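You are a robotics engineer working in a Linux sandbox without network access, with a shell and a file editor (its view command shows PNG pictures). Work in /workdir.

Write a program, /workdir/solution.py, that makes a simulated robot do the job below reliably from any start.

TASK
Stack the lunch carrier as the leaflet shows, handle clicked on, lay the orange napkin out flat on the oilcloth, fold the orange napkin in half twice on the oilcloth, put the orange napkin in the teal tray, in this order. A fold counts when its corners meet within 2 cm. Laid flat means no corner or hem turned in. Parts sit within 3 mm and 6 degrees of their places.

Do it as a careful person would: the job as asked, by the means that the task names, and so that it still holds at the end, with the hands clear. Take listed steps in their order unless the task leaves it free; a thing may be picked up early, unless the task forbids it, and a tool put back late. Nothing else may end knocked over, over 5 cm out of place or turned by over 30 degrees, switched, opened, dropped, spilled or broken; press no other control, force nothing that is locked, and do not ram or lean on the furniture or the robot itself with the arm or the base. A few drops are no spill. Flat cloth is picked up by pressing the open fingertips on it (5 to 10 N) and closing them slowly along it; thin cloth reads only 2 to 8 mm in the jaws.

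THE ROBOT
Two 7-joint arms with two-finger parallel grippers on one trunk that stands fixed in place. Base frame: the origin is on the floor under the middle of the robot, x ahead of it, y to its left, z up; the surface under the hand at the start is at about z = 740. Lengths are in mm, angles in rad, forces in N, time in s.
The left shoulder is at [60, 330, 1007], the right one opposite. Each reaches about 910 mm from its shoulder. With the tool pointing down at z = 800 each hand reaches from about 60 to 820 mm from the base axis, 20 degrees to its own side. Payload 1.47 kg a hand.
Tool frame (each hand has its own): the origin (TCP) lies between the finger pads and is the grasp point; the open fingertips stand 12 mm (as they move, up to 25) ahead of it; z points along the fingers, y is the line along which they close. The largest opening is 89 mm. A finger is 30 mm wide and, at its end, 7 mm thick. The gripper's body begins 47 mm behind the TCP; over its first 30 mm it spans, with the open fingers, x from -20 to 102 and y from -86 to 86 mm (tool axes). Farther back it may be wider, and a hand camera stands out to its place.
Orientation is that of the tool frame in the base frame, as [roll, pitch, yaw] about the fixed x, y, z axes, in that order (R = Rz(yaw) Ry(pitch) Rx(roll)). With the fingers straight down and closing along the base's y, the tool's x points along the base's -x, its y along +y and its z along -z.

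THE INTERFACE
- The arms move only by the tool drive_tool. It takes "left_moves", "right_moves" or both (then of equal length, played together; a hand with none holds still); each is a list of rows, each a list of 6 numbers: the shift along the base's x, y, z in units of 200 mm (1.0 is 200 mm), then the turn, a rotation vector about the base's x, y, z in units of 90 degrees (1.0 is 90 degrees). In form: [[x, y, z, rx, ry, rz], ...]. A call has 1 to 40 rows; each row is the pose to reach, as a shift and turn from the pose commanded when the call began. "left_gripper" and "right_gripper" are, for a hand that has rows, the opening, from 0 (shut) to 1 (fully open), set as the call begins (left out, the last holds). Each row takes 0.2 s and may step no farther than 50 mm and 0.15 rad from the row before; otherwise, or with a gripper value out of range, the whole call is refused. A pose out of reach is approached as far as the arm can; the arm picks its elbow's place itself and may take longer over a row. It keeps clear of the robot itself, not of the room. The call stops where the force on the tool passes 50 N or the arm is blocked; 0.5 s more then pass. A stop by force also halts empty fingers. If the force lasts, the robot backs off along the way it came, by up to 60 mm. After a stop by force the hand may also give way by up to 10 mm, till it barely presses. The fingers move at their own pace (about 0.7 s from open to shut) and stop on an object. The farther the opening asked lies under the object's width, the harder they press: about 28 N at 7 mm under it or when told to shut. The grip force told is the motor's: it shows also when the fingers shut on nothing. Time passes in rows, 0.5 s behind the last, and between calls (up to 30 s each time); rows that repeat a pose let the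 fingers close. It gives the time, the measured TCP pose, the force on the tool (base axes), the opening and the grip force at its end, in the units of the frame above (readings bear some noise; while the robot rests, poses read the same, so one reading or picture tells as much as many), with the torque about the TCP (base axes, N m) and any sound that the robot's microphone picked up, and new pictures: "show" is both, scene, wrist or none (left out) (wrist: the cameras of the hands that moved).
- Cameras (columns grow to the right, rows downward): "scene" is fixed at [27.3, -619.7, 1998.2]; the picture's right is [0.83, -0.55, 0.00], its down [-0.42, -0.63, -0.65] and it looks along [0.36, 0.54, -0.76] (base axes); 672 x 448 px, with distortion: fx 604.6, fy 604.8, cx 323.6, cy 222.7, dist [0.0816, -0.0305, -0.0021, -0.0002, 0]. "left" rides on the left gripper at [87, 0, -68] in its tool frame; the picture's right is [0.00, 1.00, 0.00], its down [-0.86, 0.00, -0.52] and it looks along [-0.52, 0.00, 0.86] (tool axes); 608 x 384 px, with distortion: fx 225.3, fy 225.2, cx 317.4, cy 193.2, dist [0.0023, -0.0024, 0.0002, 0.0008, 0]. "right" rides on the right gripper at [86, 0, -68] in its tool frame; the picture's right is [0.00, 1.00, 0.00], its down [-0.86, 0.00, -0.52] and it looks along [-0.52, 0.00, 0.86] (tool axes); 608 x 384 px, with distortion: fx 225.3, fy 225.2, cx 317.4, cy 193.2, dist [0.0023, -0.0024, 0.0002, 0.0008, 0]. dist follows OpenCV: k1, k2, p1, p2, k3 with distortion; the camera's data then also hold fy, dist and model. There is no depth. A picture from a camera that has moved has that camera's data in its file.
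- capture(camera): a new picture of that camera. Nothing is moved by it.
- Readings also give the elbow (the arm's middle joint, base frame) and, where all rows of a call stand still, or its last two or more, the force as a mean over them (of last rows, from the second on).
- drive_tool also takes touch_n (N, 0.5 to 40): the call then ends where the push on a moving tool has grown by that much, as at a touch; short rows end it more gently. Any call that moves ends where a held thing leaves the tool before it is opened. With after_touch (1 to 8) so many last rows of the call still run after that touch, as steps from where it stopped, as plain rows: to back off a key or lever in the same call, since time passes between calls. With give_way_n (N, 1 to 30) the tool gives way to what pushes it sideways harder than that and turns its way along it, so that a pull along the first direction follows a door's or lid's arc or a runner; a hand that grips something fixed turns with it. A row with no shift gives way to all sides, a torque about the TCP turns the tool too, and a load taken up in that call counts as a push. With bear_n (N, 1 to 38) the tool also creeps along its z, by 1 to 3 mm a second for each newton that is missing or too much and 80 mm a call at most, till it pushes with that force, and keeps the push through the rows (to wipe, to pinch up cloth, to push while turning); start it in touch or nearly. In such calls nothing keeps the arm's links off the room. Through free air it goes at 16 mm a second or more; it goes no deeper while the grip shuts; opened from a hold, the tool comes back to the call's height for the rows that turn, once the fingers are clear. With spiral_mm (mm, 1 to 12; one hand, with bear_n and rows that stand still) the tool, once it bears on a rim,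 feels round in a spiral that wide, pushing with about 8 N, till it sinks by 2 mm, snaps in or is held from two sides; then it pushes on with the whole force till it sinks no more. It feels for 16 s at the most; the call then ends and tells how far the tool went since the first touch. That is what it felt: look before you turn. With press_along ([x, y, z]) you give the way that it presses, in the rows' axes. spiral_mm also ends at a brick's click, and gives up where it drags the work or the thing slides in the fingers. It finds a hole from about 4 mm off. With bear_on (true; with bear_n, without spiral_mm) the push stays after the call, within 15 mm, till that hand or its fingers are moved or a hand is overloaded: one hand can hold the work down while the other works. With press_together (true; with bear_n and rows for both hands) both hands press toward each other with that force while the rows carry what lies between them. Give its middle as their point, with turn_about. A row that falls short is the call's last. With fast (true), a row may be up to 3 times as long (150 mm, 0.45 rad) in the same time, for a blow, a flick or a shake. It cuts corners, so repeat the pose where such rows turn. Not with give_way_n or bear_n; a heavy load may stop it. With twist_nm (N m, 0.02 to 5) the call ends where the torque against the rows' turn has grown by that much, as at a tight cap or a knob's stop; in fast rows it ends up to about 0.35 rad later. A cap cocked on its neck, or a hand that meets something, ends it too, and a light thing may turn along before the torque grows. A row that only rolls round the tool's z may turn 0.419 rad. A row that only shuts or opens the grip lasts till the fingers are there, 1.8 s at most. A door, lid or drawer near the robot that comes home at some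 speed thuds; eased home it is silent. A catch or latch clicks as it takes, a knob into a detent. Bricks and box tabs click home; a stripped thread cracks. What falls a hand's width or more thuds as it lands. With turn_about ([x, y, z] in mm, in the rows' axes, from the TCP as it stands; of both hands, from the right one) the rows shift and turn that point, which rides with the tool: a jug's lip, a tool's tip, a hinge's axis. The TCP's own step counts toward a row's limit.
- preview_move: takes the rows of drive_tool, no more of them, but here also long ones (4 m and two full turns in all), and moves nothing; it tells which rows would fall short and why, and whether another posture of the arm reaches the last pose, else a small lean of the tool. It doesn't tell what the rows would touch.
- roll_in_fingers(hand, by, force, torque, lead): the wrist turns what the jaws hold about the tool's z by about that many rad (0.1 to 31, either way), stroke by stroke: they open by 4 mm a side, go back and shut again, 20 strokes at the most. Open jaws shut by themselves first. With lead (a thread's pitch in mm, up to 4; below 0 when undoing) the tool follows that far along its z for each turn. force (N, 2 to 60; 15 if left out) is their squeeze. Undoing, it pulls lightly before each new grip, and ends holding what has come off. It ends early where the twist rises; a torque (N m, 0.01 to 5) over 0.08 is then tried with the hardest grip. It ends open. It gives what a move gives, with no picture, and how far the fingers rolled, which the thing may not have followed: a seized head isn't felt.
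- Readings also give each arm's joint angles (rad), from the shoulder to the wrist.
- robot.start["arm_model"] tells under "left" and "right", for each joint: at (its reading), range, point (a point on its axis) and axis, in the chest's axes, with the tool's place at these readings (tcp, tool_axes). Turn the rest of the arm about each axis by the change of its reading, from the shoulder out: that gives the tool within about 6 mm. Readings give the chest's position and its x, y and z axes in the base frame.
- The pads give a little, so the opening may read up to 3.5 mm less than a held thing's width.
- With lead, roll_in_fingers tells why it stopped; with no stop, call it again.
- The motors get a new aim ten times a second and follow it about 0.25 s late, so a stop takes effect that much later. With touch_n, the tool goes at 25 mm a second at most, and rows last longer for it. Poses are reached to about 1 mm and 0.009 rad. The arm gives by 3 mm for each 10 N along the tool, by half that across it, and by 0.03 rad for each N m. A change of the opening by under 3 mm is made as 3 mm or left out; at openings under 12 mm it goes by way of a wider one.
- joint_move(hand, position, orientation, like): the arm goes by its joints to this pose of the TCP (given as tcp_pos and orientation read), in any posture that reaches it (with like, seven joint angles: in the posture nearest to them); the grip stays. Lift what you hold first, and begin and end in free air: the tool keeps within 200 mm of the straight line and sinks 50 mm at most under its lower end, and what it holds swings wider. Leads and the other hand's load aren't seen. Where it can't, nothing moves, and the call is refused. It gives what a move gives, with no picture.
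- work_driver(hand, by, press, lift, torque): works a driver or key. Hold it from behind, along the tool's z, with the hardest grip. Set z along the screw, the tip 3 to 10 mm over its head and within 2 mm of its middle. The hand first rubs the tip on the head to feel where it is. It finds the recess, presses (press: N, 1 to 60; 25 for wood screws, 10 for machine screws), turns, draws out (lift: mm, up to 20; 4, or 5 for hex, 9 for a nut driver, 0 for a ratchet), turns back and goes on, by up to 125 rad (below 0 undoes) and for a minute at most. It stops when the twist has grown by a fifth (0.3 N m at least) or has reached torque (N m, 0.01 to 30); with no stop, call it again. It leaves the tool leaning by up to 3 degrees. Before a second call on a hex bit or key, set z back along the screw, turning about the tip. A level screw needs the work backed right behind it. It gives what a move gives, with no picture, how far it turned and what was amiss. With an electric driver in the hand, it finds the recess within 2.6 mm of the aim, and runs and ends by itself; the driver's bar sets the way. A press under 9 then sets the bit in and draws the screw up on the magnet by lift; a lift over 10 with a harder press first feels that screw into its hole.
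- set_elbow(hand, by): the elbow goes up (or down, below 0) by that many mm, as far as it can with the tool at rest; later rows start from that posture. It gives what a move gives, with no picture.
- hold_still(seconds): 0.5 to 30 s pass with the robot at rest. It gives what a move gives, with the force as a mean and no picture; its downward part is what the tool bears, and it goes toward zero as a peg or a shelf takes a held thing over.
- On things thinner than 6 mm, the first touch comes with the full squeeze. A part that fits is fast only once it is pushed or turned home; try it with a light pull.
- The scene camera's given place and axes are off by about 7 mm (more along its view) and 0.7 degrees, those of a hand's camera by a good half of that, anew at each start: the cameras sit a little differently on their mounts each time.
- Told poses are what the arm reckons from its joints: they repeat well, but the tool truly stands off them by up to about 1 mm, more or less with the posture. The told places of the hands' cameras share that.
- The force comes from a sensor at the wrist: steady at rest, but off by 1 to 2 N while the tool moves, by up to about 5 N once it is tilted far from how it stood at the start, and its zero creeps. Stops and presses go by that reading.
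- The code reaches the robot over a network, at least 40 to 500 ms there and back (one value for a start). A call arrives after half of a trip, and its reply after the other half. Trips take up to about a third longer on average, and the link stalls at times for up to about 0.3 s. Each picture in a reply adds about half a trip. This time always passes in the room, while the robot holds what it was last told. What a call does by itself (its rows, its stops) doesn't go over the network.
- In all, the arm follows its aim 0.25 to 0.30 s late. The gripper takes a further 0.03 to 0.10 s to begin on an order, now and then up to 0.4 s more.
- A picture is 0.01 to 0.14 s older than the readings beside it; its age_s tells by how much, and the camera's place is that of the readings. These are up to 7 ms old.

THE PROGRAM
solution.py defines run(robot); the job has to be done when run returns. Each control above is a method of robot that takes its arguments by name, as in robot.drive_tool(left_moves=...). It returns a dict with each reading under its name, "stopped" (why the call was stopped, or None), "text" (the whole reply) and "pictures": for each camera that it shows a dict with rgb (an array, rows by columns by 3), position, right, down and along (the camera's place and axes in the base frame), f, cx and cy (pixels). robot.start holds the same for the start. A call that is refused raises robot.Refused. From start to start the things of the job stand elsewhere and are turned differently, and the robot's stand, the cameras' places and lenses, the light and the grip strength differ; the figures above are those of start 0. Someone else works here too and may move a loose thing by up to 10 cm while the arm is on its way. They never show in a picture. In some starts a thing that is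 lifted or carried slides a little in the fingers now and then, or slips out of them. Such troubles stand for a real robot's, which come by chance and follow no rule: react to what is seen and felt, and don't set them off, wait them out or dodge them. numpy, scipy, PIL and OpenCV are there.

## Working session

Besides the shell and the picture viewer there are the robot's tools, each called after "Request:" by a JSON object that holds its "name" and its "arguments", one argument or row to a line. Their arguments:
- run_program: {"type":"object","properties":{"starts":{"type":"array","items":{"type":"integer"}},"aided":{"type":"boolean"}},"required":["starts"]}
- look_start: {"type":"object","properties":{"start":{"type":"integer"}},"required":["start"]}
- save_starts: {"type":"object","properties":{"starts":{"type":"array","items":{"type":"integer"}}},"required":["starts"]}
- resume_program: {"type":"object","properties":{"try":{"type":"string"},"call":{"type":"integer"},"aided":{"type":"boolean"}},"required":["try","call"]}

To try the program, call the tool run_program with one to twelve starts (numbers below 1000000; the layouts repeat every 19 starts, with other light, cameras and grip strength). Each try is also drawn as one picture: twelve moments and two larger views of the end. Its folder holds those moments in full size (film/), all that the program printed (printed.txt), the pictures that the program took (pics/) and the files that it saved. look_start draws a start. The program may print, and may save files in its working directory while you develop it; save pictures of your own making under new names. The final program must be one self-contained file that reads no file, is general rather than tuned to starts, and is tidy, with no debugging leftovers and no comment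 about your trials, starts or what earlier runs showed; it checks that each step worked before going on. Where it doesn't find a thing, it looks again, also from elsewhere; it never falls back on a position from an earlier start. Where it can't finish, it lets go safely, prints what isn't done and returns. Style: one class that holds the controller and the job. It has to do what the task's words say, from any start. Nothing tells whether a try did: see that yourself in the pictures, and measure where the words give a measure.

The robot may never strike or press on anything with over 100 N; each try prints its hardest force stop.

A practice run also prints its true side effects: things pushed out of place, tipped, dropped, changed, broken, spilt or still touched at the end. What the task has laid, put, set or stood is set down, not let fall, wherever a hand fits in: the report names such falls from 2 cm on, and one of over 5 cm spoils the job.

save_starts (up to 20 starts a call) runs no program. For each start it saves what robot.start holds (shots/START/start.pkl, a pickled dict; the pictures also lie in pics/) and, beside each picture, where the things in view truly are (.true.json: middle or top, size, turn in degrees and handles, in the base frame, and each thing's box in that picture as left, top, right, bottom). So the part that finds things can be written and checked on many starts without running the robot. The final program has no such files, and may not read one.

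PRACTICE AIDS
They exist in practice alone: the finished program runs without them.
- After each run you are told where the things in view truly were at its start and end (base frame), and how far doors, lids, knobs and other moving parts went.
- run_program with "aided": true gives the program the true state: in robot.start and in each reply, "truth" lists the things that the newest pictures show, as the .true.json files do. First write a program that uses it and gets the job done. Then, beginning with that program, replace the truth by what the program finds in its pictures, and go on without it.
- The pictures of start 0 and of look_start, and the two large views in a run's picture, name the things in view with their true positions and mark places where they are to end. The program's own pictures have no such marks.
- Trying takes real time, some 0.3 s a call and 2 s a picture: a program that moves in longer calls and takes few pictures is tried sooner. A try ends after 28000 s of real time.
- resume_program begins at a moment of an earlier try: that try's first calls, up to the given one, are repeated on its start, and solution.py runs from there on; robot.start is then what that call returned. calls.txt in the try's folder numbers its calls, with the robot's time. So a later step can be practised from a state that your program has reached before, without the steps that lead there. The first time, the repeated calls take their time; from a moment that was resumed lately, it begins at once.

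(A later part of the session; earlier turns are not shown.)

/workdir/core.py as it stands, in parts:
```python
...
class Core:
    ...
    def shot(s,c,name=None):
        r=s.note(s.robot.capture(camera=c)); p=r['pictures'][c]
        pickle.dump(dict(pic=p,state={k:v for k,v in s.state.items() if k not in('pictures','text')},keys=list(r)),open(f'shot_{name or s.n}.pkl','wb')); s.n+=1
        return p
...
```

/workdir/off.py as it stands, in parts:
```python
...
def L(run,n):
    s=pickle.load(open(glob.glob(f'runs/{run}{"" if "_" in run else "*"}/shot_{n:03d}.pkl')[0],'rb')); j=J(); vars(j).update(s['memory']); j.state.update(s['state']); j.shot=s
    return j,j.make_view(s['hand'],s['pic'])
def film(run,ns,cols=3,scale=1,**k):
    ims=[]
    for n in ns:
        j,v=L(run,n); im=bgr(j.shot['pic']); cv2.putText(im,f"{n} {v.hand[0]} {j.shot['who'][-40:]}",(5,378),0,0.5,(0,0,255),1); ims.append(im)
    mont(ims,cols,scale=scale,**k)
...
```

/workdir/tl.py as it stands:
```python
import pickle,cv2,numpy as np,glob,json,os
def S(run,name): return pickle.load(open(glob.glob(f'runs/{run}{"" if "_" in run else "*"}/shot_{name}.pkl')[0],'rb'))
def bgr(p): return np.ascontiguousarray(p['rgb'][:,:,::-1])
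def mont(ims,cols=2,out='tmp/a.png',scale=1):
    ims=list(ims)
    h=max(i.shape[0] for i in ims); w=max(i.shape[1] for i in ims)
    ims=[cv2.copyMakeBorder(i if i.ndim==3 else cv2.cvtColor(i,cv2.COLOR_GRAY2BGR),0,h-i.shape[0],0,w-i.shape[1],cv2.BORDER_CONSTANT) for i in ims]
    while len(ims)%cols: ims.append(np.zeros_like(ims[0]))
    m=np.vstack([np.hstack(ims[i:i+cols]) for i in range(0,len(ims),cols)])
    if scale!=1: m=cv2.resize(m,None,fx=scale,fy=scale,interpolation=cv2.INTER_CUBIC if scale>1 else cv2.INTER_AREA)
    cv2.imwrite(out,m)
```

```bash
cd /workdir; cat off.py; cat lg; ls runs | tail -30; cat runs/022_start13/printed.txt; ls runs/022_start13 runs/022_start13/pics; python -c "
import json,glob
f=sorted(glob.glob('shots/0/pics/*true.json')+glob.glob('shots/0/*true.json'))[0]
for t in json.load(open(f)):
    if 'napkin' in t['name'] or 'tray' in t['name'] or 'oil' in t['name']: print(json.dumps(t)[:2500])
"
```

```text
from tl import *
import subprocess,types,glob as G
open('job.py','w').write(''.join(open(f).read() for f in sorted(G.glob('src/*.py'))))
from job import *
np.set_printoptions(precision=2,suppress=True,linewidth=170)
def J(): return LunchJob(types.SimpleNamespace(start={}))
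def VW(j,s,h):
    j.state.update(s['state']); return j.make_view(h,s['pic'])
def img(v): return np.ascontiguousarray(v.image[:,:,::-1]).clip(0,255).astype(np.uint8)
def calib(run):
    j=J(); si=[]
    for n in 'calL0 calL1 calL2 calR0 calR1 calR2 survey car red yel'.split():
        v=VW(j,S(run,n),LEFT if 'L' in n else RIGHT); r=j.camera_from_dots(v)
        if r: si.append((v,*r))
    j.solve_mounts(si); j.si=si; return j
import os
def cal(run):
    f=f'tmp/cal_{run}.pkl'
    if not os.path.exists(f):
        j=calib(run); pickle.dump((j.mount,j.oilcloth),open(f,'wb'))
    j=J(); j.mount,j.oilcloth=pickle.load(open(f,'rb')); return j
def over(j,v,pose,sh,half=90,k=3,centre=None,span=1.5):
    _,px,n,seen=j.trace(v,pose,sh); h=j.edge_hits(v,pose,sh,span)
    u=j.project(v,apply(pose,sh.edges[:,:3].mean(0)) if centre is None else centre); u=np.clip(u,0,[608,384]); x0,y0=int(u[0])-half,int(u[1])-half
    im=cv2.copyMakeBorder(img(v),300,300,300,300,0)[y0+300:y0+300+2*half,x0+300:x0+300+2*half]
    im=cv2.resize(im,None,fx=k,fy=k,interpolation=cv2.INTER_CUBIC)
    for p,s,w in zip((px-[x0,y0]+.5)*k-.5,seen,h.weight):
        if s: cv2.circle(im,(int(round(p[0])),int(round(p[1]))),1,(0,255,0) if w>.5 else (255,0,255),-1)
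    return im
RUNS=[f'007_start{k}' for k in (4,8,12,13,15,16,25,28)]
def TR(run): return pickle.load(open(f'runs/{run}/truth.pkl','rb'))
def L(run,n):
    s=pickle.load(open(glob.glob(f'runs/{run}{"" if "_" in run else "*"}/shot_{n:03d}.pkl')[0],'rb')); j=J(); vars(j).update(s['memory']); j.state.update(s['state']); j.shot=s
    return j,j.make_view(s['hand'],s['pic'])
def film(run,ns,cols=3,scale=1,**k):
    ims=[]
    for n in ns:
        j,v=L(run,n); im=bgr(j.shot['pic']); cv2.putText(im,f"{n} {v.hand[0]} {j.shot['who'][-40:]}",(5,378),0,0.5,(0,0,255),1); ims.append(im)
    mont(ims,cols,scale=scale,**k)
def top(j,v,x=(280,800),y=(-60,660),outline=True,truth=True,z=TABLE+2):
    spots,col,seen=j.top_view(v,z)
    a=np.ascontiguousarray(col[...,::-1].clip(0,255).astype(np.uint8))
    c=j.cloth_in(v) if outline else None
    if c:
        for p in c.outline[::2]: a[int((p[0]-280)/2),int((p[1]+460)/2)]=(255,0,0)
    a=np.ascontiguousarray(a[(x[0]-280)//2:(x[1]-280)//2,(y[0]+460)//2:(y[1]+460)//2][::-1,::-1])
    t={t['name']:t for t in j.shot.get('truth') or []}.get('orange napkin')
    if truth and t:
        for k,p in enumerate(t['own_corners']):
            u=(int((y[1]-p[1])/2),int((x[1]-p[0])/2)); cv2.circle(a,u,3,(0,255,0),1); cv2.putText(a,str(k),(u[0]+3,u[1]-3),0,0.4,(0,80,0),1)
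    return a
def shots(run,key=''):
    out=[]
    for f in sorted(glob.glob(f'runs/{run}/shot_*.pkl')):
        if key in pickle.load(open(f,'rb'))['who']: out.append(int(f[-7:-4]))
    return out
def tops(runs,key,cols=None,scale=1,skip=0,**k):
    rows=[[top(*L(r,n),**k) for n in shots(r,key)[skip:]] for r in runs]
    w=cols or max(map(len,rows)); ims=[]
    for row in rows: ims+=row+[np.zeros((1,1,3),np.uint8)]*(-len(row)%w)
    mont(ims,w,scale=scale)
def crops(run,ns,cols=4,box=(170,130,440,330),scale=1.6):
    ims=[]
    for n in ns:
        j,v=L(run,n); im=np.ascontiguousarray(bgr(j.shot['pic'])[box[1]:box[3],box[0]:box[2]]); cv2.putText(im,f"{n}{v.hand[0]}",(3,12),0,0.4,(255,0,0),1); ims.append(im)
    mont(ims,cols,scale=scale)
def scenes(run,ns=None,cols=3,box=(130,60,400,330),scale=2):
    fs=sorted(glob.glob(f'runs/{run}/pics/*scene.png')); fs=fs if ns is None else [fs[n] for n in ns]
    mont([cv2.imread(f)[box[1]:box[3],box[0]:box[2]] for f in fs],cols,scale=scale)
#!/bin/bash
# lg run from to
grep -v "text: \(left\|right\) joints allow a turn about the tool's z of: \[[-0-9., ]*\]\( | right joints.*\]\)\?$" runs/$1/log.txt | awk -v a=${2:-0} -v b=${3:-99999} '{t=substr($1,2)+0} t>=a&&t<=b' | sed -e 's/  */ /g' -e 's/\[ /[/g' $( [ -z "$J" ] && echo '-e s/.j.\[[^]]*\]$//' ) | cut -c1-${W:-200}
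011_start13
011_start4
011_start8
011_start9
012_start0
012_start12
012_start8
012_start9
013_start12
013_start13
013_start16
013_start9
014_start12
015_start0
015_start12
015_start14
015_start17
015_start7
016_start0
016_start1
016_start13
016_start7
017_start1
017_start13
017_start7
018_start13
019_start13
020_start13
021_start13
022_start13
 [[684,124,741],[671,429,742],[380,435,741],[394,135,741]] open 0.95 top 756 gaps 0.0 49.5
grab left [407.1 412.2] yaw 273 lean 0 gap 2.0 off [2.4 0.3 1.7]
grab right [418.9 160.2] yaw 273 lean 0 gap 2.6 off [1.5 1.2 2.1]
hang [[316,103,775],[306,403,756],[311,429,1011],[323,130,999]] open 0.1 top 1039 gaps 2.0 2.0
lower [[392,98,741],[373,401,741],[581,430,817],[589,133,804]] open 0.68 top 844 gaps 2.0 2.0
near [[369,94,741],[390,400,741],[414,400,751],[440,101,749]] open 0.46 top 779 gaps 2.0 2.0
down [[370,94,741],[388,402,741],[400,399,742],[435,106,742]] open 0.46 top 762 gaps 2.0 2.0
fold1 [[370,94,741],[388,402,741],[395,398,742],[436,107,742]] open 0.46 top 765 gaps 0.0 49.5
grab left [523.9 131.2] yaw 182 lean 15 gap 1.3 off [-12.3  -0.8   4.2]
grab right [426.  127.4] yaw 2 lean 20 gap 1.7 off [14.4 -0.   8.3]
hang [[655,210,800],[541,145,745],[629,192,758],[648,176,974]] open 0.19 top 1028 gaps 0.0 1.7
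lower [[501,327,741],[535,150,741],[578,200,743],[396,190,801]] open 0.35 top 837 gaps 0.0 1.7
near [[515,330,741],[536,150,741],[588,199,741],[465,164,761]] open 0.28 top 797 gaps 0.0 1.7
down [[538,326,741],[536,150,741],[590,192,741],[475,169,763]] open 0.27 top 792 gaps 0.0 1.7
fold2 [[552,323,741],[546,146,741],[620,182,741],[479,159,762]] open 0.3 top 795 gaps 0.0 39.6
runs/022_start13:
calls.txt
film
film.png
log.txt
pics
printed.txt
shot_000.pkl
shot_001.pkl
shot_002.pkl
shot_003.pkl
shot_004.pkl
shot_005.pkl
shot_006.pkl
shot_007.pkl
shot_008.pkl
shot_009.pkl
solution.py

runs/022_start13/pics:
145_left.json
145_left.png
146_scene.json
146_scene.png
166_scene.json
166_scene.png
169_scene.json
169_scene.png
170_left.json
170_left.png
171_right.json
171_right.png
173_scene.json
173_scene.png
174_left.json
174_left.png
175_right.json
175_right.png
177_scene.json
177_scene.png
183_left.json
183_left.png
184_scene.json
184_scene.png
211_scene.json
211_scene.png
214_scene.json
214_scene.png
215_left.json
215_left.png
216_right.json
216_right.png
217_scene.json
217_scene.png
219_scene.json
219_scene.png
220_left.json
220_left.png
221_right.json
221_right.png
223_scene.json
223_scene.png
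232_left.json
232_left.png
233_scene.json
233_scene.pngTraceback (most recent call last):
  File "<string>", line 5, in <module>
    if 'napkin' in t['name'] or 'tray' in t['name'] or 'oil' in t['name']: print(json.dumps(t)[:2500])
                   ~^^^^^^^^
TypeError: string indices must be integers, not 'str'
```

```bash
cd /workdir; cat src/50_carrier.py | head -120; cat src/40_parts.py | sed -n 1,60p
```

```text
    # ---------------------------------------------------------------- picking and placing

    def posts(self, without=None):
        """What stands on the table, as rows of x, y, radius and top of upright cylinders."""
        rows = []
        for name, pose in self.parts.items():
            if name == CARRIER:
                top = POT_HEIGHT + TIER * (self.tiers() - 1)
                own = [(0, 0, POT_RADIUS, top + 8 * (LID in self.stack)), (0, SOCKET_OFFSET, 10, SOCKET_HEIGHT)]
                own += [(x, 0, *size) for x in (ROD_OFFSET, -ROD_OFFSET) for size in ((3, ROD_HEIGHT), (15, top - 8))]
            elif name in (RED, YELLOW):
                own = [(x, 0, 14, 46) for x in (ROD_OFFSET, -ROD_OFFSET)]
                own += [(0, 0, POT_RADIUS, POT_HEIGHT)] * (name != without)
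            else:
                continue
            rows += [(*apply(pose, (x, y, 0))[:2], radius, TABLE + top) for x, y, radius, top in own]
        return np.array(rows)

    def clearance(self, pose, gap, posts):
        """Least distance between the gripper at a pose and the posts."""
        boxes = self.gripper_boxes(gap) + [((70, 103), (-16, 16), (-88, -47)), ((30, 90), (-12, 12), (-130, -80))]
        points = np.vstack([box_corners(*(np.linspace(*span, 4) for span in box)) for box in boxes])
        points = apply(pose, points)[:, None]
        return np.maximum(norm(points[..., :2] - posts[:, :2]) - posts[:, 2], points[..., 2] - posts[:, 3]).min()

    def ease(self, hand, pose):
        """How comfortably an arm takes a pose; below zero it can't."""
        return min(self.spare_reach(hand, pose) / 2, (self.spare_twist(hand, pose) - 10) / 2)

    def clear_for(self, hand):
        """Park the other hand if it is over the work."""
        other = OTHER[hand]
        if self.pose(other)[0][1] * np.sign(SHOULDER[other][1]) < 450:
            self.park(other)

    def take(self, name, choose, gap, widths):
        """Pick a part up with the grasp that choose offers; returns the hand that holds it."""
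        self.search(name)
        for _ in range(5):
            hand, planned = choose(None)
            self.clear_for(hand)
            above = self.within_reach(hand, shifted(planned, 110 * UP))
            self.travel(hand, above, gap=gap)
            view = self.look(hand)
            if not (self.track(name, view, 0.75) or self.spot(name, view)):
                self.search(name, hand)
                continue
            for neighbour in set(self.parts) & {CARRIER, RED, YELLOW} - {name}:
                self.notice(neighbour, view)
            grasp = choose((hand, planned))[1]
            if norm(grasp[0] - planned[0]) < 12 and angle_between(grasp[1], planned[1]) < 10:
                break
        else:
            raise RuntimeError(f"the {name} doesn't stay put")
        self.go(hand, self.within_reach(hand, shifted(grasp, 70 * UP)), shifted(grasp, 30 * UP), step=25, rest=1)
        if self.move(hand, grasp, touch_n=6, rest=1) and self.error(hand, grasp) > 4:
            raise RuntimeError(f"the fingers met something over the {name}")
        self.set_gap(hand, 0, 2)
        if not widths[0] < self.gap(hand) < widths[1]:
            self.set_gap(hand, gap, 2)
            raise RuntimeError(f"the fingers didn't close on the {name}")
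        found = self.parts.pop(name)
        self.held[hand] = SimpleNamespace(name=name, pose=chain(inverse(self.pose(hand)), found), origin=found, gap=gap)
        self.go(hand, shifted(self.pose(hand), 15 * UP), step=8)
        return hand

    def best_grasp(self, name, candidates, gap, planned):
        """Of (grasp, pose at the carrier, merit), the one with most room and reach; a planned one is kept to."""
        posts, options = self.posts(name), []
        for grasp, over, merit in candidates:
            room = self.clearance(grasp, gap, posts) - 2
            for hand in planned[:1] if planned else OTHER:
                ease = max(self.ease(hand, pose) for pose in over)
                margin = min(room, self.ease(hand, grasp), ease, 10)
                bonus = merit + (hand == RIGHT) + min(ease, 40) / 20
                if planned:
                    bonus -= angle_between(grasp[1], planned[1][1]) / 2
                options.append((margin + bonus, margin, hand, grasp))
        _, margin, hand, grasp = max(options, key=lambda option: option[0])
        if margin < -1 and not planned:
            raise RuntimeError(f"no hand can get at the {name}")
        return hand, grasp

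    def gauge(self, hand, views, freedom=IN_PINCH):
        """Measure how the hand's load sits in the fingers."""
        held = self.held[hand]
        outline, best = SHAPES[held.name], (0, None)
        for spans in ((4, 3, 2), (8, 5, 3, 2), (20, 14, 9, 5, 3, 2)):
            pose = self.fit_shape(views, chain(self.pose(hand), held.pose), outline, freedom, spans)
            support = self.support(views, pose, outline, 1.5)
            if support > best[0] + 0.05:
                best = support, pose
        if best[0] < 0.5:
            raise RuntimeError(f"the {held.name} isn't in the fingers as it should be")
        held.pose = chain(inverse(self.pose(hand)), best[1])

    def tool_for(self, hand, pose):
        """The tool pose that brings the hand's load to a pose."""
        return chain(pose, inverse(self.held[hand].pose))

    def let_go(self, hand):
        """Open the fingers and draw them back off the load."""
        self.set_gap(hand, self.held[hand].gap, 2)
        self.held[hand] = None
        pose = self.pose(hand)
        self.go(hand, *(self.within_reach(hand, shifted(pose, -back * pose[1][:, 2])) for back in (20, 40, 60)))

    def put_back(self, hand):
        """Set the hand's load down where it came from, if it is still in the fingers."""
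        held = self.held[hand]
        self.parts[held.name] = held.origin
        if self.gap(hand) > 0.5:
            self.clear_for(hand)
            self.travel(hand, self.tool_for(hand, shifted(held.origin, 60 * UP)))
            self.lower(hand, shifted(held.origin, 40 * UP), held.origin)
            self.let_go(hand)
        self.held[hand] = None

    # ---------------------------------------------------------------- stacking the carrier

    # ---------------------------------------------------------------- finding the parts

    def tiers(self):
        return min(len(self.stack), 3)

    def carrier_edges(self):
        """The edges that show the carrier's turn, those of its round top, and the height of its body."""
        level = TIER * (self.tiers() - 1)
        marks = bar_edges(HANDLE_FOOT) if HANDLE in self.stack else rod_edges(level + 45.6 if level else 20)
        if LID not in self.stack:
            top = [rim_edges(level)]
        else:
            top = [disc_edges(level + TIER)] + [knob_edges(level + TIER)] * (HANDLE not in self.stack)
        return marks, np.vstack(top), level + POT_HEIGHT - 2

    def shape_of(self, name):
        if name != CARRIER:
            return SHAPES[name]
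        marks, top, height = self.carrier_edges()
        return shape(marks, top, SOCKET.edges, body_height=height)

    def past_load(self, view):
        """The view without the part of it that the hand's load hides."""
        held = self.held[view.hand]
        if not held:
            return view
        free = np.ones_like(view.free)
        for corners in BULK[held.name]:
            pixels = self.project(view, apply(chain(view.tool, held.pose), corners))
            cv2.fillConvexPoly(free, cv2.convexHull(pixels.astype(np.int32)), 0)
        return SimpleNamespace(**{**vars(view), "free": view.free * cv2.erode(free, np.ones((9, 9)))})

    @staticmethod
    def ring_mean(feature, inner, outer):
        """Mean of a top view's feature over a ring round each spot."""
        radius = norm(grid(np.arange(-70, 71, 2), np.arange(-70, 71, 2), 0))
        ring = (radius >= inner) & (radius <= outer)
        return cv2.filter2D(feature.astype(np.float32), -1, ring / ring.sum(), borderType=cv2.BORDER_CONSTANT)

    @staticmethod
    def peaks(spots, score, least):
        cells = (score > least) & (score == ndimage.maximum_filter(score, 25))
        return spots[cells][np.argsort(-score[cells])][:6]

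    def spot_rim(self, view, name, foot):
        """An open pot standing at a height, found by its dark rim and told from the others by what is in it."""
        spots, colours, seen = self.top_view(view, foot + 52)
        light = np.log(colours[..., 0] + 8)
        groove = np.clip((ndimage.grey_closing(light, 7) - light) / 0.3, 0, 1) * seen
        score = (self.ring_mean(groove, 52, 55) - self.ring_mean(groove, 60, 64) / 2) / np.maximum(
            self.ring_mean(seen, 52, 55), 0.6)
        for centre in self.peaks(spots, score, 0.35):
            food = seen & (norm(spots - centre) < 25)
            if food.sum() < 40:
                continue
            red, blue, _ = self.tints(np.median(colours[food], 0))
            if name == (YELLOW if red < 0.16 else RED if red + blue > 0.2 else CARRIER):
                pose = self.fit_shape([view], (at_height(centre, foot), np.eye(3)), RIM)
                if self.support([view], pose, RIM) > 0.6:
                    return pose
```

```bash
cd /workdir; python - <<'E'
from off import *
import json
j,v=L('022_start13',0)
for t in j.shot['truth']:
    if 'napkin' in t['name'] or 'tray' in t['name'] or 'oil' in t['name']: print(json.dumps(t)[:2500])
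print([ (n,L('022_start13',n)[0].shot['who']) for n in range(10)])
film('022_start13',[0,1,2,3,4,5],cols=2,scale=1.4)
E
```

```text
{"name": "orange napkin", "centre": [518.0, 264.0, 769.0], "corners": [[373.0, 401.0, 741.0], [392.0, 98.0, 741.0], [599.0, 118.0, 815.0], [590.0, 428.0, 829.0]], "top_z": 844.0, "own_corners": [[392.0, 98.0, 741.0], [373.0, 401.0, 741.0], [581.0, 430.0, 817.0], [589.0, 133.0, 804.0]], "lies_open": 0.68}
{"name": "oilcloth", "top": [540.0, 270.0, 740.0], "size": [380.0, 400.0], "yaw": -90.0}
{"name": "teal tray", "centre": [690.0, 590.0, 755.0], "size": [220.0, 220.0, 30.0], "yaw": -90.0, "tilt": 0, "foot_top_z": [740.0, 770.0]}
[(0, 'guard/main/drape'), (1, 'guard/main/drape'), (2, 'guard/main/close'), (3, 'guard/main/close'), (4, 'main/survey/look_at'), (5, 'guard/main/drape'), (6, 'guard/main/drape'), (7, 'guard/main/close'), (8, 'guard/main/close'), (9, 'main/survey/look_at')]
```

View /workdir/tmp/a.png

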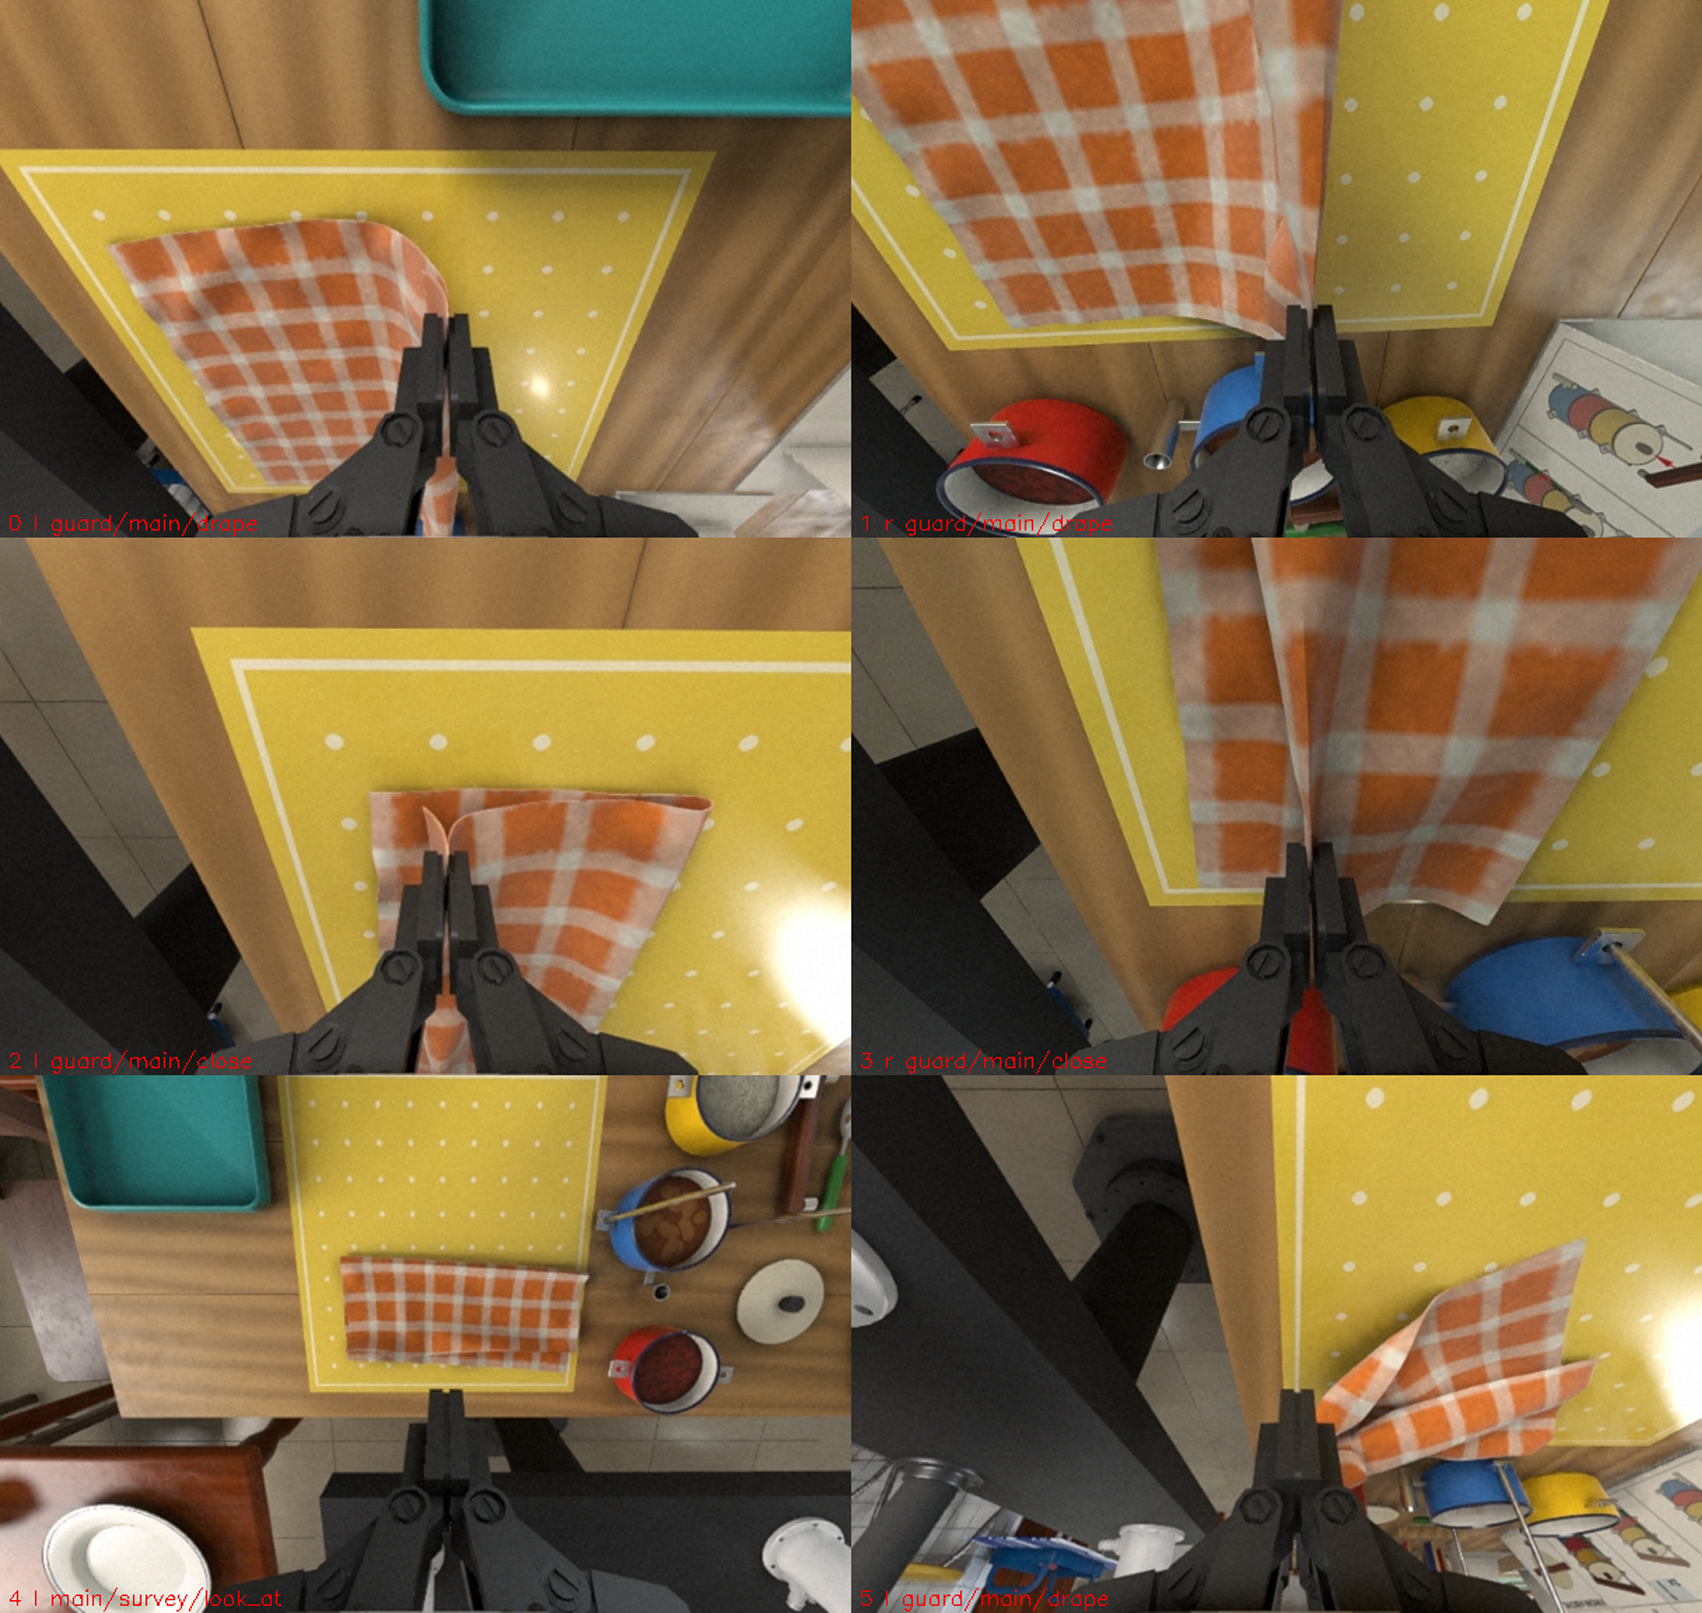

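```bash
cd /workdir; for r in 018_start13 019_start13 020_start13 021_start13; do echo "== $r"; awk '/^def run/{f=1} f' runs/$r/solution.py | cut -c1-190 | head -48; cut -c1-150 runs/$r/printed.txt | head -30; done; ls -l --time-style=full-iso runs/022_start13/solution.py runs/022_start13/film.png runs/021_start13/film.png runs/020_start13/film.png; tail -2 runs/022_start13/calls.txt | cut -c1-100
```

```text
== 018_start13
def run(robot):
    j=Dev(robot)
    def release(hand):
        j.set_gap(hand,60,2); j.go(hand,*j.column(hand,j.pose(hand),850))
    def test(k,a,b,mode,gap,inside):
        c=j.nap('',say=False); tip=at_height(c[k],TABLE); u=unit(at_height(c[a]-c[k],0)); w=unit(at_height(c[b]-c[k],0)); w=unit(w-(w@u)*u)
        d=unit(u+w) if mode=='diag' else w
        p=tip+d*(inside+gap/2)+(0 if mode=='diag' else 22*u)
        R=facing(180+wrap(heading(d)+90-180,180))
        j.travel(LEFT,j.fingertips(p+60*UP,R,gap),850,gap=gap); j.pinch(LEFT,p,R,gap); j.look(LEFT); g=j.gap(LEFT)
        j.go(LEFT,j.fingertips(p+50*UP+10*d,R),step=25,rest=1); j.look(LEFT); g2=j.gap(LEFT)
        j.go(LEFT,j.fingertips(p+4*UP-(gap/2)*d,R),step=15,rest=1)
        j.set_gap(LEFT,60,2); j.look(LEFT); j.shift(LEFT,50*UP); c2=j.nap('',LEFT,False)
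        print(mode,gap,inside,'gap',g,g2,'tip moved %.0f z %.0f'%((c2[k]-c[k])@d,c2[k][2]))
    def main():
        release(RIGHT); j.travel(RIGHT,(vec(380,-150,1030),facing(270)))
        j.look(LEFT)
        test(1,0,2,'diag',40,4); test(0,1,3,'hem',30,-2); test(0,1,3,'hem',40,6); test(0,1,3,'diag',30,12)
    j.guard(main)
diag 40 4 gap 2.3 2.3 tip moved -20 z 741
hem 30 -2 gap 0.0 0.0 tip moved -9 z 741
hem 40 6 gap 2.3 2.3 tip moved -27 z 741
diag 30 12 gap 1.7 1.3 tip moved -20 z 741
== 019_start13
def run(robot):
    j=Dev(robot); O=j.oilcloth[0]; side={LEFT:Y,RIGHT:-Y}
    def release(hand):
        j.set_gap(hand,50,2); j.go(hand,*j.column(hand,j.pose(hand),850))
    def grab(hand,p,yaw):
        R=j.reaching(hand,p,yaw,axis=toward(yaw+90))[1]
        j.travel(hand,j.fingertips(p+70*UP,R,40),900,gap=40); j.pinch(hand,p,R)
        print('grab',hand,p[:2],'yaw %.0f'%yaw,'gap',j.gap(hand))
    def both(pts,d,yaws,**k): j.carry({h:[O+vec(x,0,z)+side[h]*d/2 for x,z in pts] for h in OTHER},yaws,**k)
    def span(yaws):
        both([(-90,330)],200,yaws,rest=2)
        s=j.move(LEFT,shifted(j.pose(LEFT),90*Y),touch_n=2.5,step=3)
        d=norm(j.tips(LEFT)-j.tips(RIGHT)); print(yaws,'span %.0f'%d,j.force(LEFT),j.state['right_wrist_torque'],j.state['left_wrist_torque'],j.gap(LEFT),j.gap(RIGHT)); 
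        both([(-90,330)],200,yaws); return d
    def main():
        c=j.nap('',say=False); u=unit(at_height(c[3]-c[0],0)); w=unit(at_height(c[1]-c[0],0))
        grab(LEFT,at_height(c[0],TABLE)+26*u+26*w,heading(u)%360)
        print('hem',heading(u))
        j.carry({h:[at_height(j.tips(h),900)] for h in OTHER},{LEFT:heading(u)%360,RIGHT:315})
        yl=270
        ds={}
        for yr in (315,270,225,180,135,90,180,270): 
            ds[yr]=span({LEFT:yl,RIGHT:yr})
        for yr in (270,180,90):
            y={LEFT:yl,RIGHT:yr}; d=ds[yr]-8
            both([(-90,330),(150,320)],d,y,rest=8); c=j.nap(f'hang{yr}')
            both([(40,250),(-150,25),(-175,8)],d,y,step=30,rest=1); j.nap('slow')
            both([(-100,200),(-50,320),(150,320)],d,y,rest=8)
            both([(40,250),(-150,25),(-175,8)],d,y,step=100,rest=1,fast=True); j.nap('fast')
            both([(-100,200),(-90,330)],d,y)
    j.guard(main)
grab left [609.6 202.9] yaw 189 gap 2.3
hem -170.60916344360652
{'left': 270, 'right': 315} span 228 [ 0.5 -2.  -0.2] [0.07, -0.04, 0.04] [0.0, 0.03, -0.01] 2.3 2.0
{'left': 270, 'right': 270} span 220 [ 0.2 -2.1 -0.4] [0.01, -0.05, 0.01] [0.0, 0.01, -0.01] 2.3 2.0
{'left': 270, 'right': 225} span 216 [ 0.1 -2.1 -0.8] [0.05, -0.05, 0.01] [0.02, -0.01, -0.01] 2.3 2.0
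{'left': 270, 'right': 180} span 241 [-0.1 -1.5 -0.5] [0.08, -0.06, -0.03] [-0.02, 0.0, 0.0] 2.3 2.0
{'left': 270, 'right': 135} span 256 [ 0.6 -1.8 -0.5] [0.08, -0.09, 0.0] [-0.06, 0.08, 0.0] 2.3 2.0
{'left': 270, 'right': 90} span 257 [ 0.2 -1.9 -0.9] [0.03, -0.01, 0.04] [-0.03, 0.0, -0.01] 2.3 2.0
{'left': 270, 'right': 180} span 242 [ 0.3 -1.7 -0.9] [0.06, -0.07, -0.04] [-0.03, 0.05, -0.02] 2.3 2.0
{'left': 270, 'right': 270} span 218 [ 0.2 -1.8 -0.5] [0.11, -0.08, 0.0] [-0.02, 0.03, -0.01] 2.3 2.0
hang270 [[700,400,1050],[684,370,793],[635,144,828],[691,160,1054]] open 0.11 top 1073 gaps 2.3 2.0
slow [[377,400,741],[605,365,741],[522,111,741],[364,159,744]] open 0.57 top 769 gaps 2.3 2.0
fast [[378,400,741],[625,372,741],[559,156,746],[364,160,743]] open 0.64 top 777 gaps 2.3 2.0
hang180 [[697,414,1047],[682,381,794],[671,300,871],[688,156,1050]] open 0.1 top 1074 gaps 2.3 2.0
slow [[379,412,742],[578,339,741],[467,224,749],[361,154,743]] open 0.49 top 774 gaps 2.3 2.0
fast [[378,413,741],[615,335,741],[473,229,747],[361,154,743]] open 0.51 top 771 gaps 2.3 2.0
hang90 [[695,420,1047],[688,351,801],[678,299,934],[691,149,1057]] open 0.11 top 1077 gaps 2.3 2.0
slow [[377,420,741],[577,340,741],[447,263,745],[366,149,744]] open 0.44 top 769 gaps 2.3 2.0
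fast [[376,420,741],[612,336,741],[448,270,750],[366,149,744]] open 0.45 top 772 gaps 2.3 2.0
== 020_start13
def run(robot):
    j=Dev(robot)
    def release(hand):
        j.set_gap(hand,60,2); j.go(hand,*j.column(hand,j.pose(hand),850))
    def flip(sign,gap,inside,tilt,sweep,steps):
        c=j.nap('',say=False); tip=at_height(c[0],TABLE); d=sign*D; u=U
        p=tip+d*(inside+gap/2)+24*u
        R=facing(180+wrap(heading(d)+90-180,180))
        j.travel(LEFT,j.fingertips(p+60*UP,R,gap),850,gap=gap); t0=j.state['time_s']
        j.go(LEFT,j.fingertips(p+14*UP,R,gap)); j.move(LEFT,j.fingertips(p-6*UP,R,gap),touch_n=3,step=10)
        for g in (gap,*steps): j.set_gap(LEFT,g,2,bear_n=6,press_along=[0,0,-1])
        dt=j.state['time_s']-t0; g=j.gap(LEFT); j.look(LEFT)
        Rt=turn(np.cross(d,UP),-tilt)@R
        def at(q,R): return q-24.3*R[:,2],R
        j.go(LEFT,at(p+40*UP+15*d,R),at(p+75*UP+80*d,R),at(p+50*UP+140*d,Rt),at(p+(10+tilt*.15)*UP+170*d,Rt),step=25,rest=1); j.look(LEFT); g2=j.gap(LEFT)
        a=j.nap('',say=False)[0]
        j.set_gap(LEFT,50,2); j.look(LEFT)
        if sweep: j.shift(LEFT,sweep*d+5*UP,step=15)
        j.shift(LEFT,50*UP); c2=j.nap('',LEFT,False)
        print(sign,gap,inside,tilt,sweep,steps,'t %.0f'%dt,'gap',g,g2,'held %.0f'%((a-p)@d-170),'tip beyond hand %.0f z %.0f'%((c2[0]-p)@d-170,c2[0][2]),c2.astype(int).tolist())
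    def main():
        global D,U
        release(RIGHT); j.travel(RIGHT,(vec(380,-150,1030),facing(270)))
        j.look(LEFT); c=j.nap('')
        U=unit(at_height(c[1]-c[0],0)); D=np.cross(UP,U)
        flip(1,40,6,0,0,(30,20,12,0)); flip(-1,40,6,0,0,(20,0)); flip(1,30,5,40,0,(0,)); flip(-1,30,5,40,0,(15,0))
    j.guard(main)
 [[642,182,741],[562,482,743],[430,403,741],[367,133,741]] open 0.8 top 760 gaps 0.0 60.1
1 40 6 0 0 (30, 20, 12, 0) t 16 gap 2.0 2.0 held -15 tip beyond hand -15 z 743 [[467, 136, 743], [589, 384, 743], [431, 403, 741], [371, 128, 741]]
-1 40 6 0 0 (20, 0) t 13 gap 2.3 2.3 held -6 tip beyond hand -24 z 744 [[636, 168, 744], [579, 437, 743], [446, 352, 741], [570, 99, 741]]
1 30 5 40 0 (0,) t 11 gap 3.3 1.7 held -10 tip beyond hand -18 z 749 [[471, 121, 749], [580, 358, 742], [446, 352, 741], [553, 95, 741]]
-1 30 5 40 0 (15, 0) t 13 gap 5.0 2.0 held -49 tip beyond hand -30 z 752 [[621, 179, 752], [582, 365, 743], [446, 350, 741], [572, 101, 741]]
== 021_start13
def run(robot):
    j=Dev(robot); O=j.oilcloth[0]
    def release(hands,gap=50):
        j.move_both({h:[j.pose(h)] for h in hands},{h:gap for h in hands},rest=1)
        j.move_both({h:[j.within_reach(h,shifted(j.pose(h),z*UP)) for z in (30,110)] for h in hands})
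    def grab(hand,p,yaw,gap=40):
        R=j.reaching(hand,p,yaw,axis=toward(yaw+90))[1]
        j.travel(hand,j.within_reach(hand,j.fingertips(p+70*UP,R,gap)),950,gap=gap); j.pinch(hand,p,R,gap)
        print('grab',hand,p[:2],'yaw %.0f'%yaw,'lean %.0f'%angle_between(R,facing(yaw)),'gap',j.gap(hand))
    def lay(ends,way,L,D,yaws):
        j.carry({h:[at_height(j.tips(h),TABLE+L*.5),at_height(j.tips(h),TABLE+L+30),ends[h]-D*way+(L+25)*UP] for h in ends},yaws,rest=8); j.nap('hang')
        j.carry({h:[ends[h]-(D*(1-s)+20*s)*way+(L*z+16)*UP for s,z in ((.2,.95),(.45,.72),(.72,.38),(.92,.1),(1,0))] for h in ends},yaws,step=145,fast=True,rest=1)
        j.carry({h:[ends[h]+6*UP] for h in ends},yaws,step=12,rest=1); j.nap('laid')
    def survey(tag):
        j.travel(RIGHT,(vec(380,-150,1030),facing(270)))
        j.look_at(LEFT,O-135*X,1075,facing(180,17),gap=0); return j.nap(tag)
    def main():
        release([RIGHT]); c=j.nap('')*(1,1,0)+TABLE*UP
        u=unit(c[1]-c[0]); d=np.cross(UP,u); a=heading(u)
        pr=c[0]+24*u+26*d; pl=c[1]-24*u+26*d
        grab(LEFT,pl,a+180); grab(RIGHT,pr,a+180); s=norm(pl-pr)/2-2
        j.carry({h:[at_height(j.tips(h),850)] for h in OTHER},{h:a+180 for h in OTHER})
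        Y2={LEFT:270,RIGHT:270}
        j.carry({LEFT:[O+vec(-50,10+s,300)],RIGHT:[O+vec(-50,10-s,300)]},Y2)
        lay({LEFT:O+vec(105,10+s,0),RIGHT:O+vec(105,10-s,0)},X,270,370,Y2); release(OTHER)
        c=survey('flat')*(1,1,0)+TABLE*UP
        mr,ml=(c[0]+c[3])/2,(c[1]+c[2])/2; u=unit(ml-mr); a=heading(u); pr=mr+24*u; pl=ml-24*u; s=norm(pl-pr)/2-2
        grab(LEFT,pl,a+180); grab(RIGHT,pr,a+180)
        lay({LEFT:O+vec(-120,10+s,0),RIGHT:O+vec(-120,10-s,0)},-X,150,240,Y2); release(OTHER,30)
        c=survey('fold1')*(1,1,0)+TABLE*UP
        u=unit(c[1]+c[2]-c[0]-c[3]); d=np.cross(UP,u); p=c.mean(0)+75*d
        grab(LEFT,p,heading(u)+90)
        lay({LEFT:O+vec(-40,100,0)},Y,150,240,{LEFT:180}); release([LEFT],30)
        survey('fold2')
    j.guard(main)
 [[642,182,741],[562,482,743],[430,403,741],[367,133,741]] open 0.8 top 760 gaps 0.0 50.2
grab left [543.1 452.1] yaw 285 lean 0 gap 2.0
grab right [610.7 198.5] yaw 285 lean 32 gap 2.6
hang [[289,118,1034],[287,425,1022],[283,426,767],[279,129,782]] open 0.1 top 1053 gaps 2.0 2.3
laid [[658,118,742],[660,426,741],[380,435,741],[394,135,741]] open 0.89 top 762 gaps 2.0 2.3
flat [[684,124,741],[671,429,742],[380,435,741],[394,135,741]] open 0.95 top 756 gaps 0.0 49.5
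grab left [526.6 408. ] yaw 273 lean 0 gap 6.3
grab right [537.9 153.5] yaw 273 lean 0 gap 2.0
hang [[654,121,776],[673,424,779],[666,457,805],[656,155,786]] open 0.13 top 926 gaps 2.0 2.0
laid [[540,112,741],[556,424,742],[526,466,741],[542,164,745]] open 0.48 top 758 gaps 2.0 2.0
fold1 [[541,114,741],[563,420,742],[533,464,741],[544,165,745]] open 0.51 top 757 gaps 0.0 30.0
grab left [470.3 292.1] yaw 179 lean 0 gap 2.0
hang [[563,125,741],[574,139,782],[417,218,741],[523,162,749]] open 0.16 top 926 gaps 2.0 30.0
laid [[582,209,746],[594,256,741],[400,227,741],[512,170,751]] open 0.33 top 781 gaps 2.0 30.0
fold2 [[582,207,744],[593,256,741],[399,226,741],[512,170,752]] open 0.33 top 780 gaps 0.0 30.0
-rw-r--r-- 1 agent agent 1704121 1970-01-01 00:00:00.000000000 +0000 runs/020_start13/film.png
-rw-r--r-- 1 agent agent 1732071 1970-01-01 00:00:00.000000000 +0000 runs/021_start13/film.png
-rw-r--r-- 1 agent agent 1781026 1970-01-01 00:00:00.000000000 +0000 runs/022_start13/film.png
-rw-r--r-- 1 agent agent   81580 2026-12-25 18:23:57.620421643 +0000 runs/022_start13/solution.py
196 420.6 s capture
197 421.3 s capture
```

```bash
cd /workdir; sed -n 108,122p runs/021_start13/calls.txt | cut -c1-120; python - <<'E'
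from off import *
film('021_start13',[0],cols=1,scale=2)
E
```

```text
108 236.8 s capture
109 238.3 s drive_tool
110 240.7 s drive_tool
111 244.6 s drive_tool
112 245.0 s preview_move
113 250.8 s drive_tool
114 251.3 s capture
115 252.0 s capture
116 252.7 s preview_move
117 257.7 s drive_tool
118 259.0 s drive_tool
119 260.9 s drive_tool
120 262.2 s drive_tool
121 264.0 s drive_tool
122 265.8 s drive_tool
```

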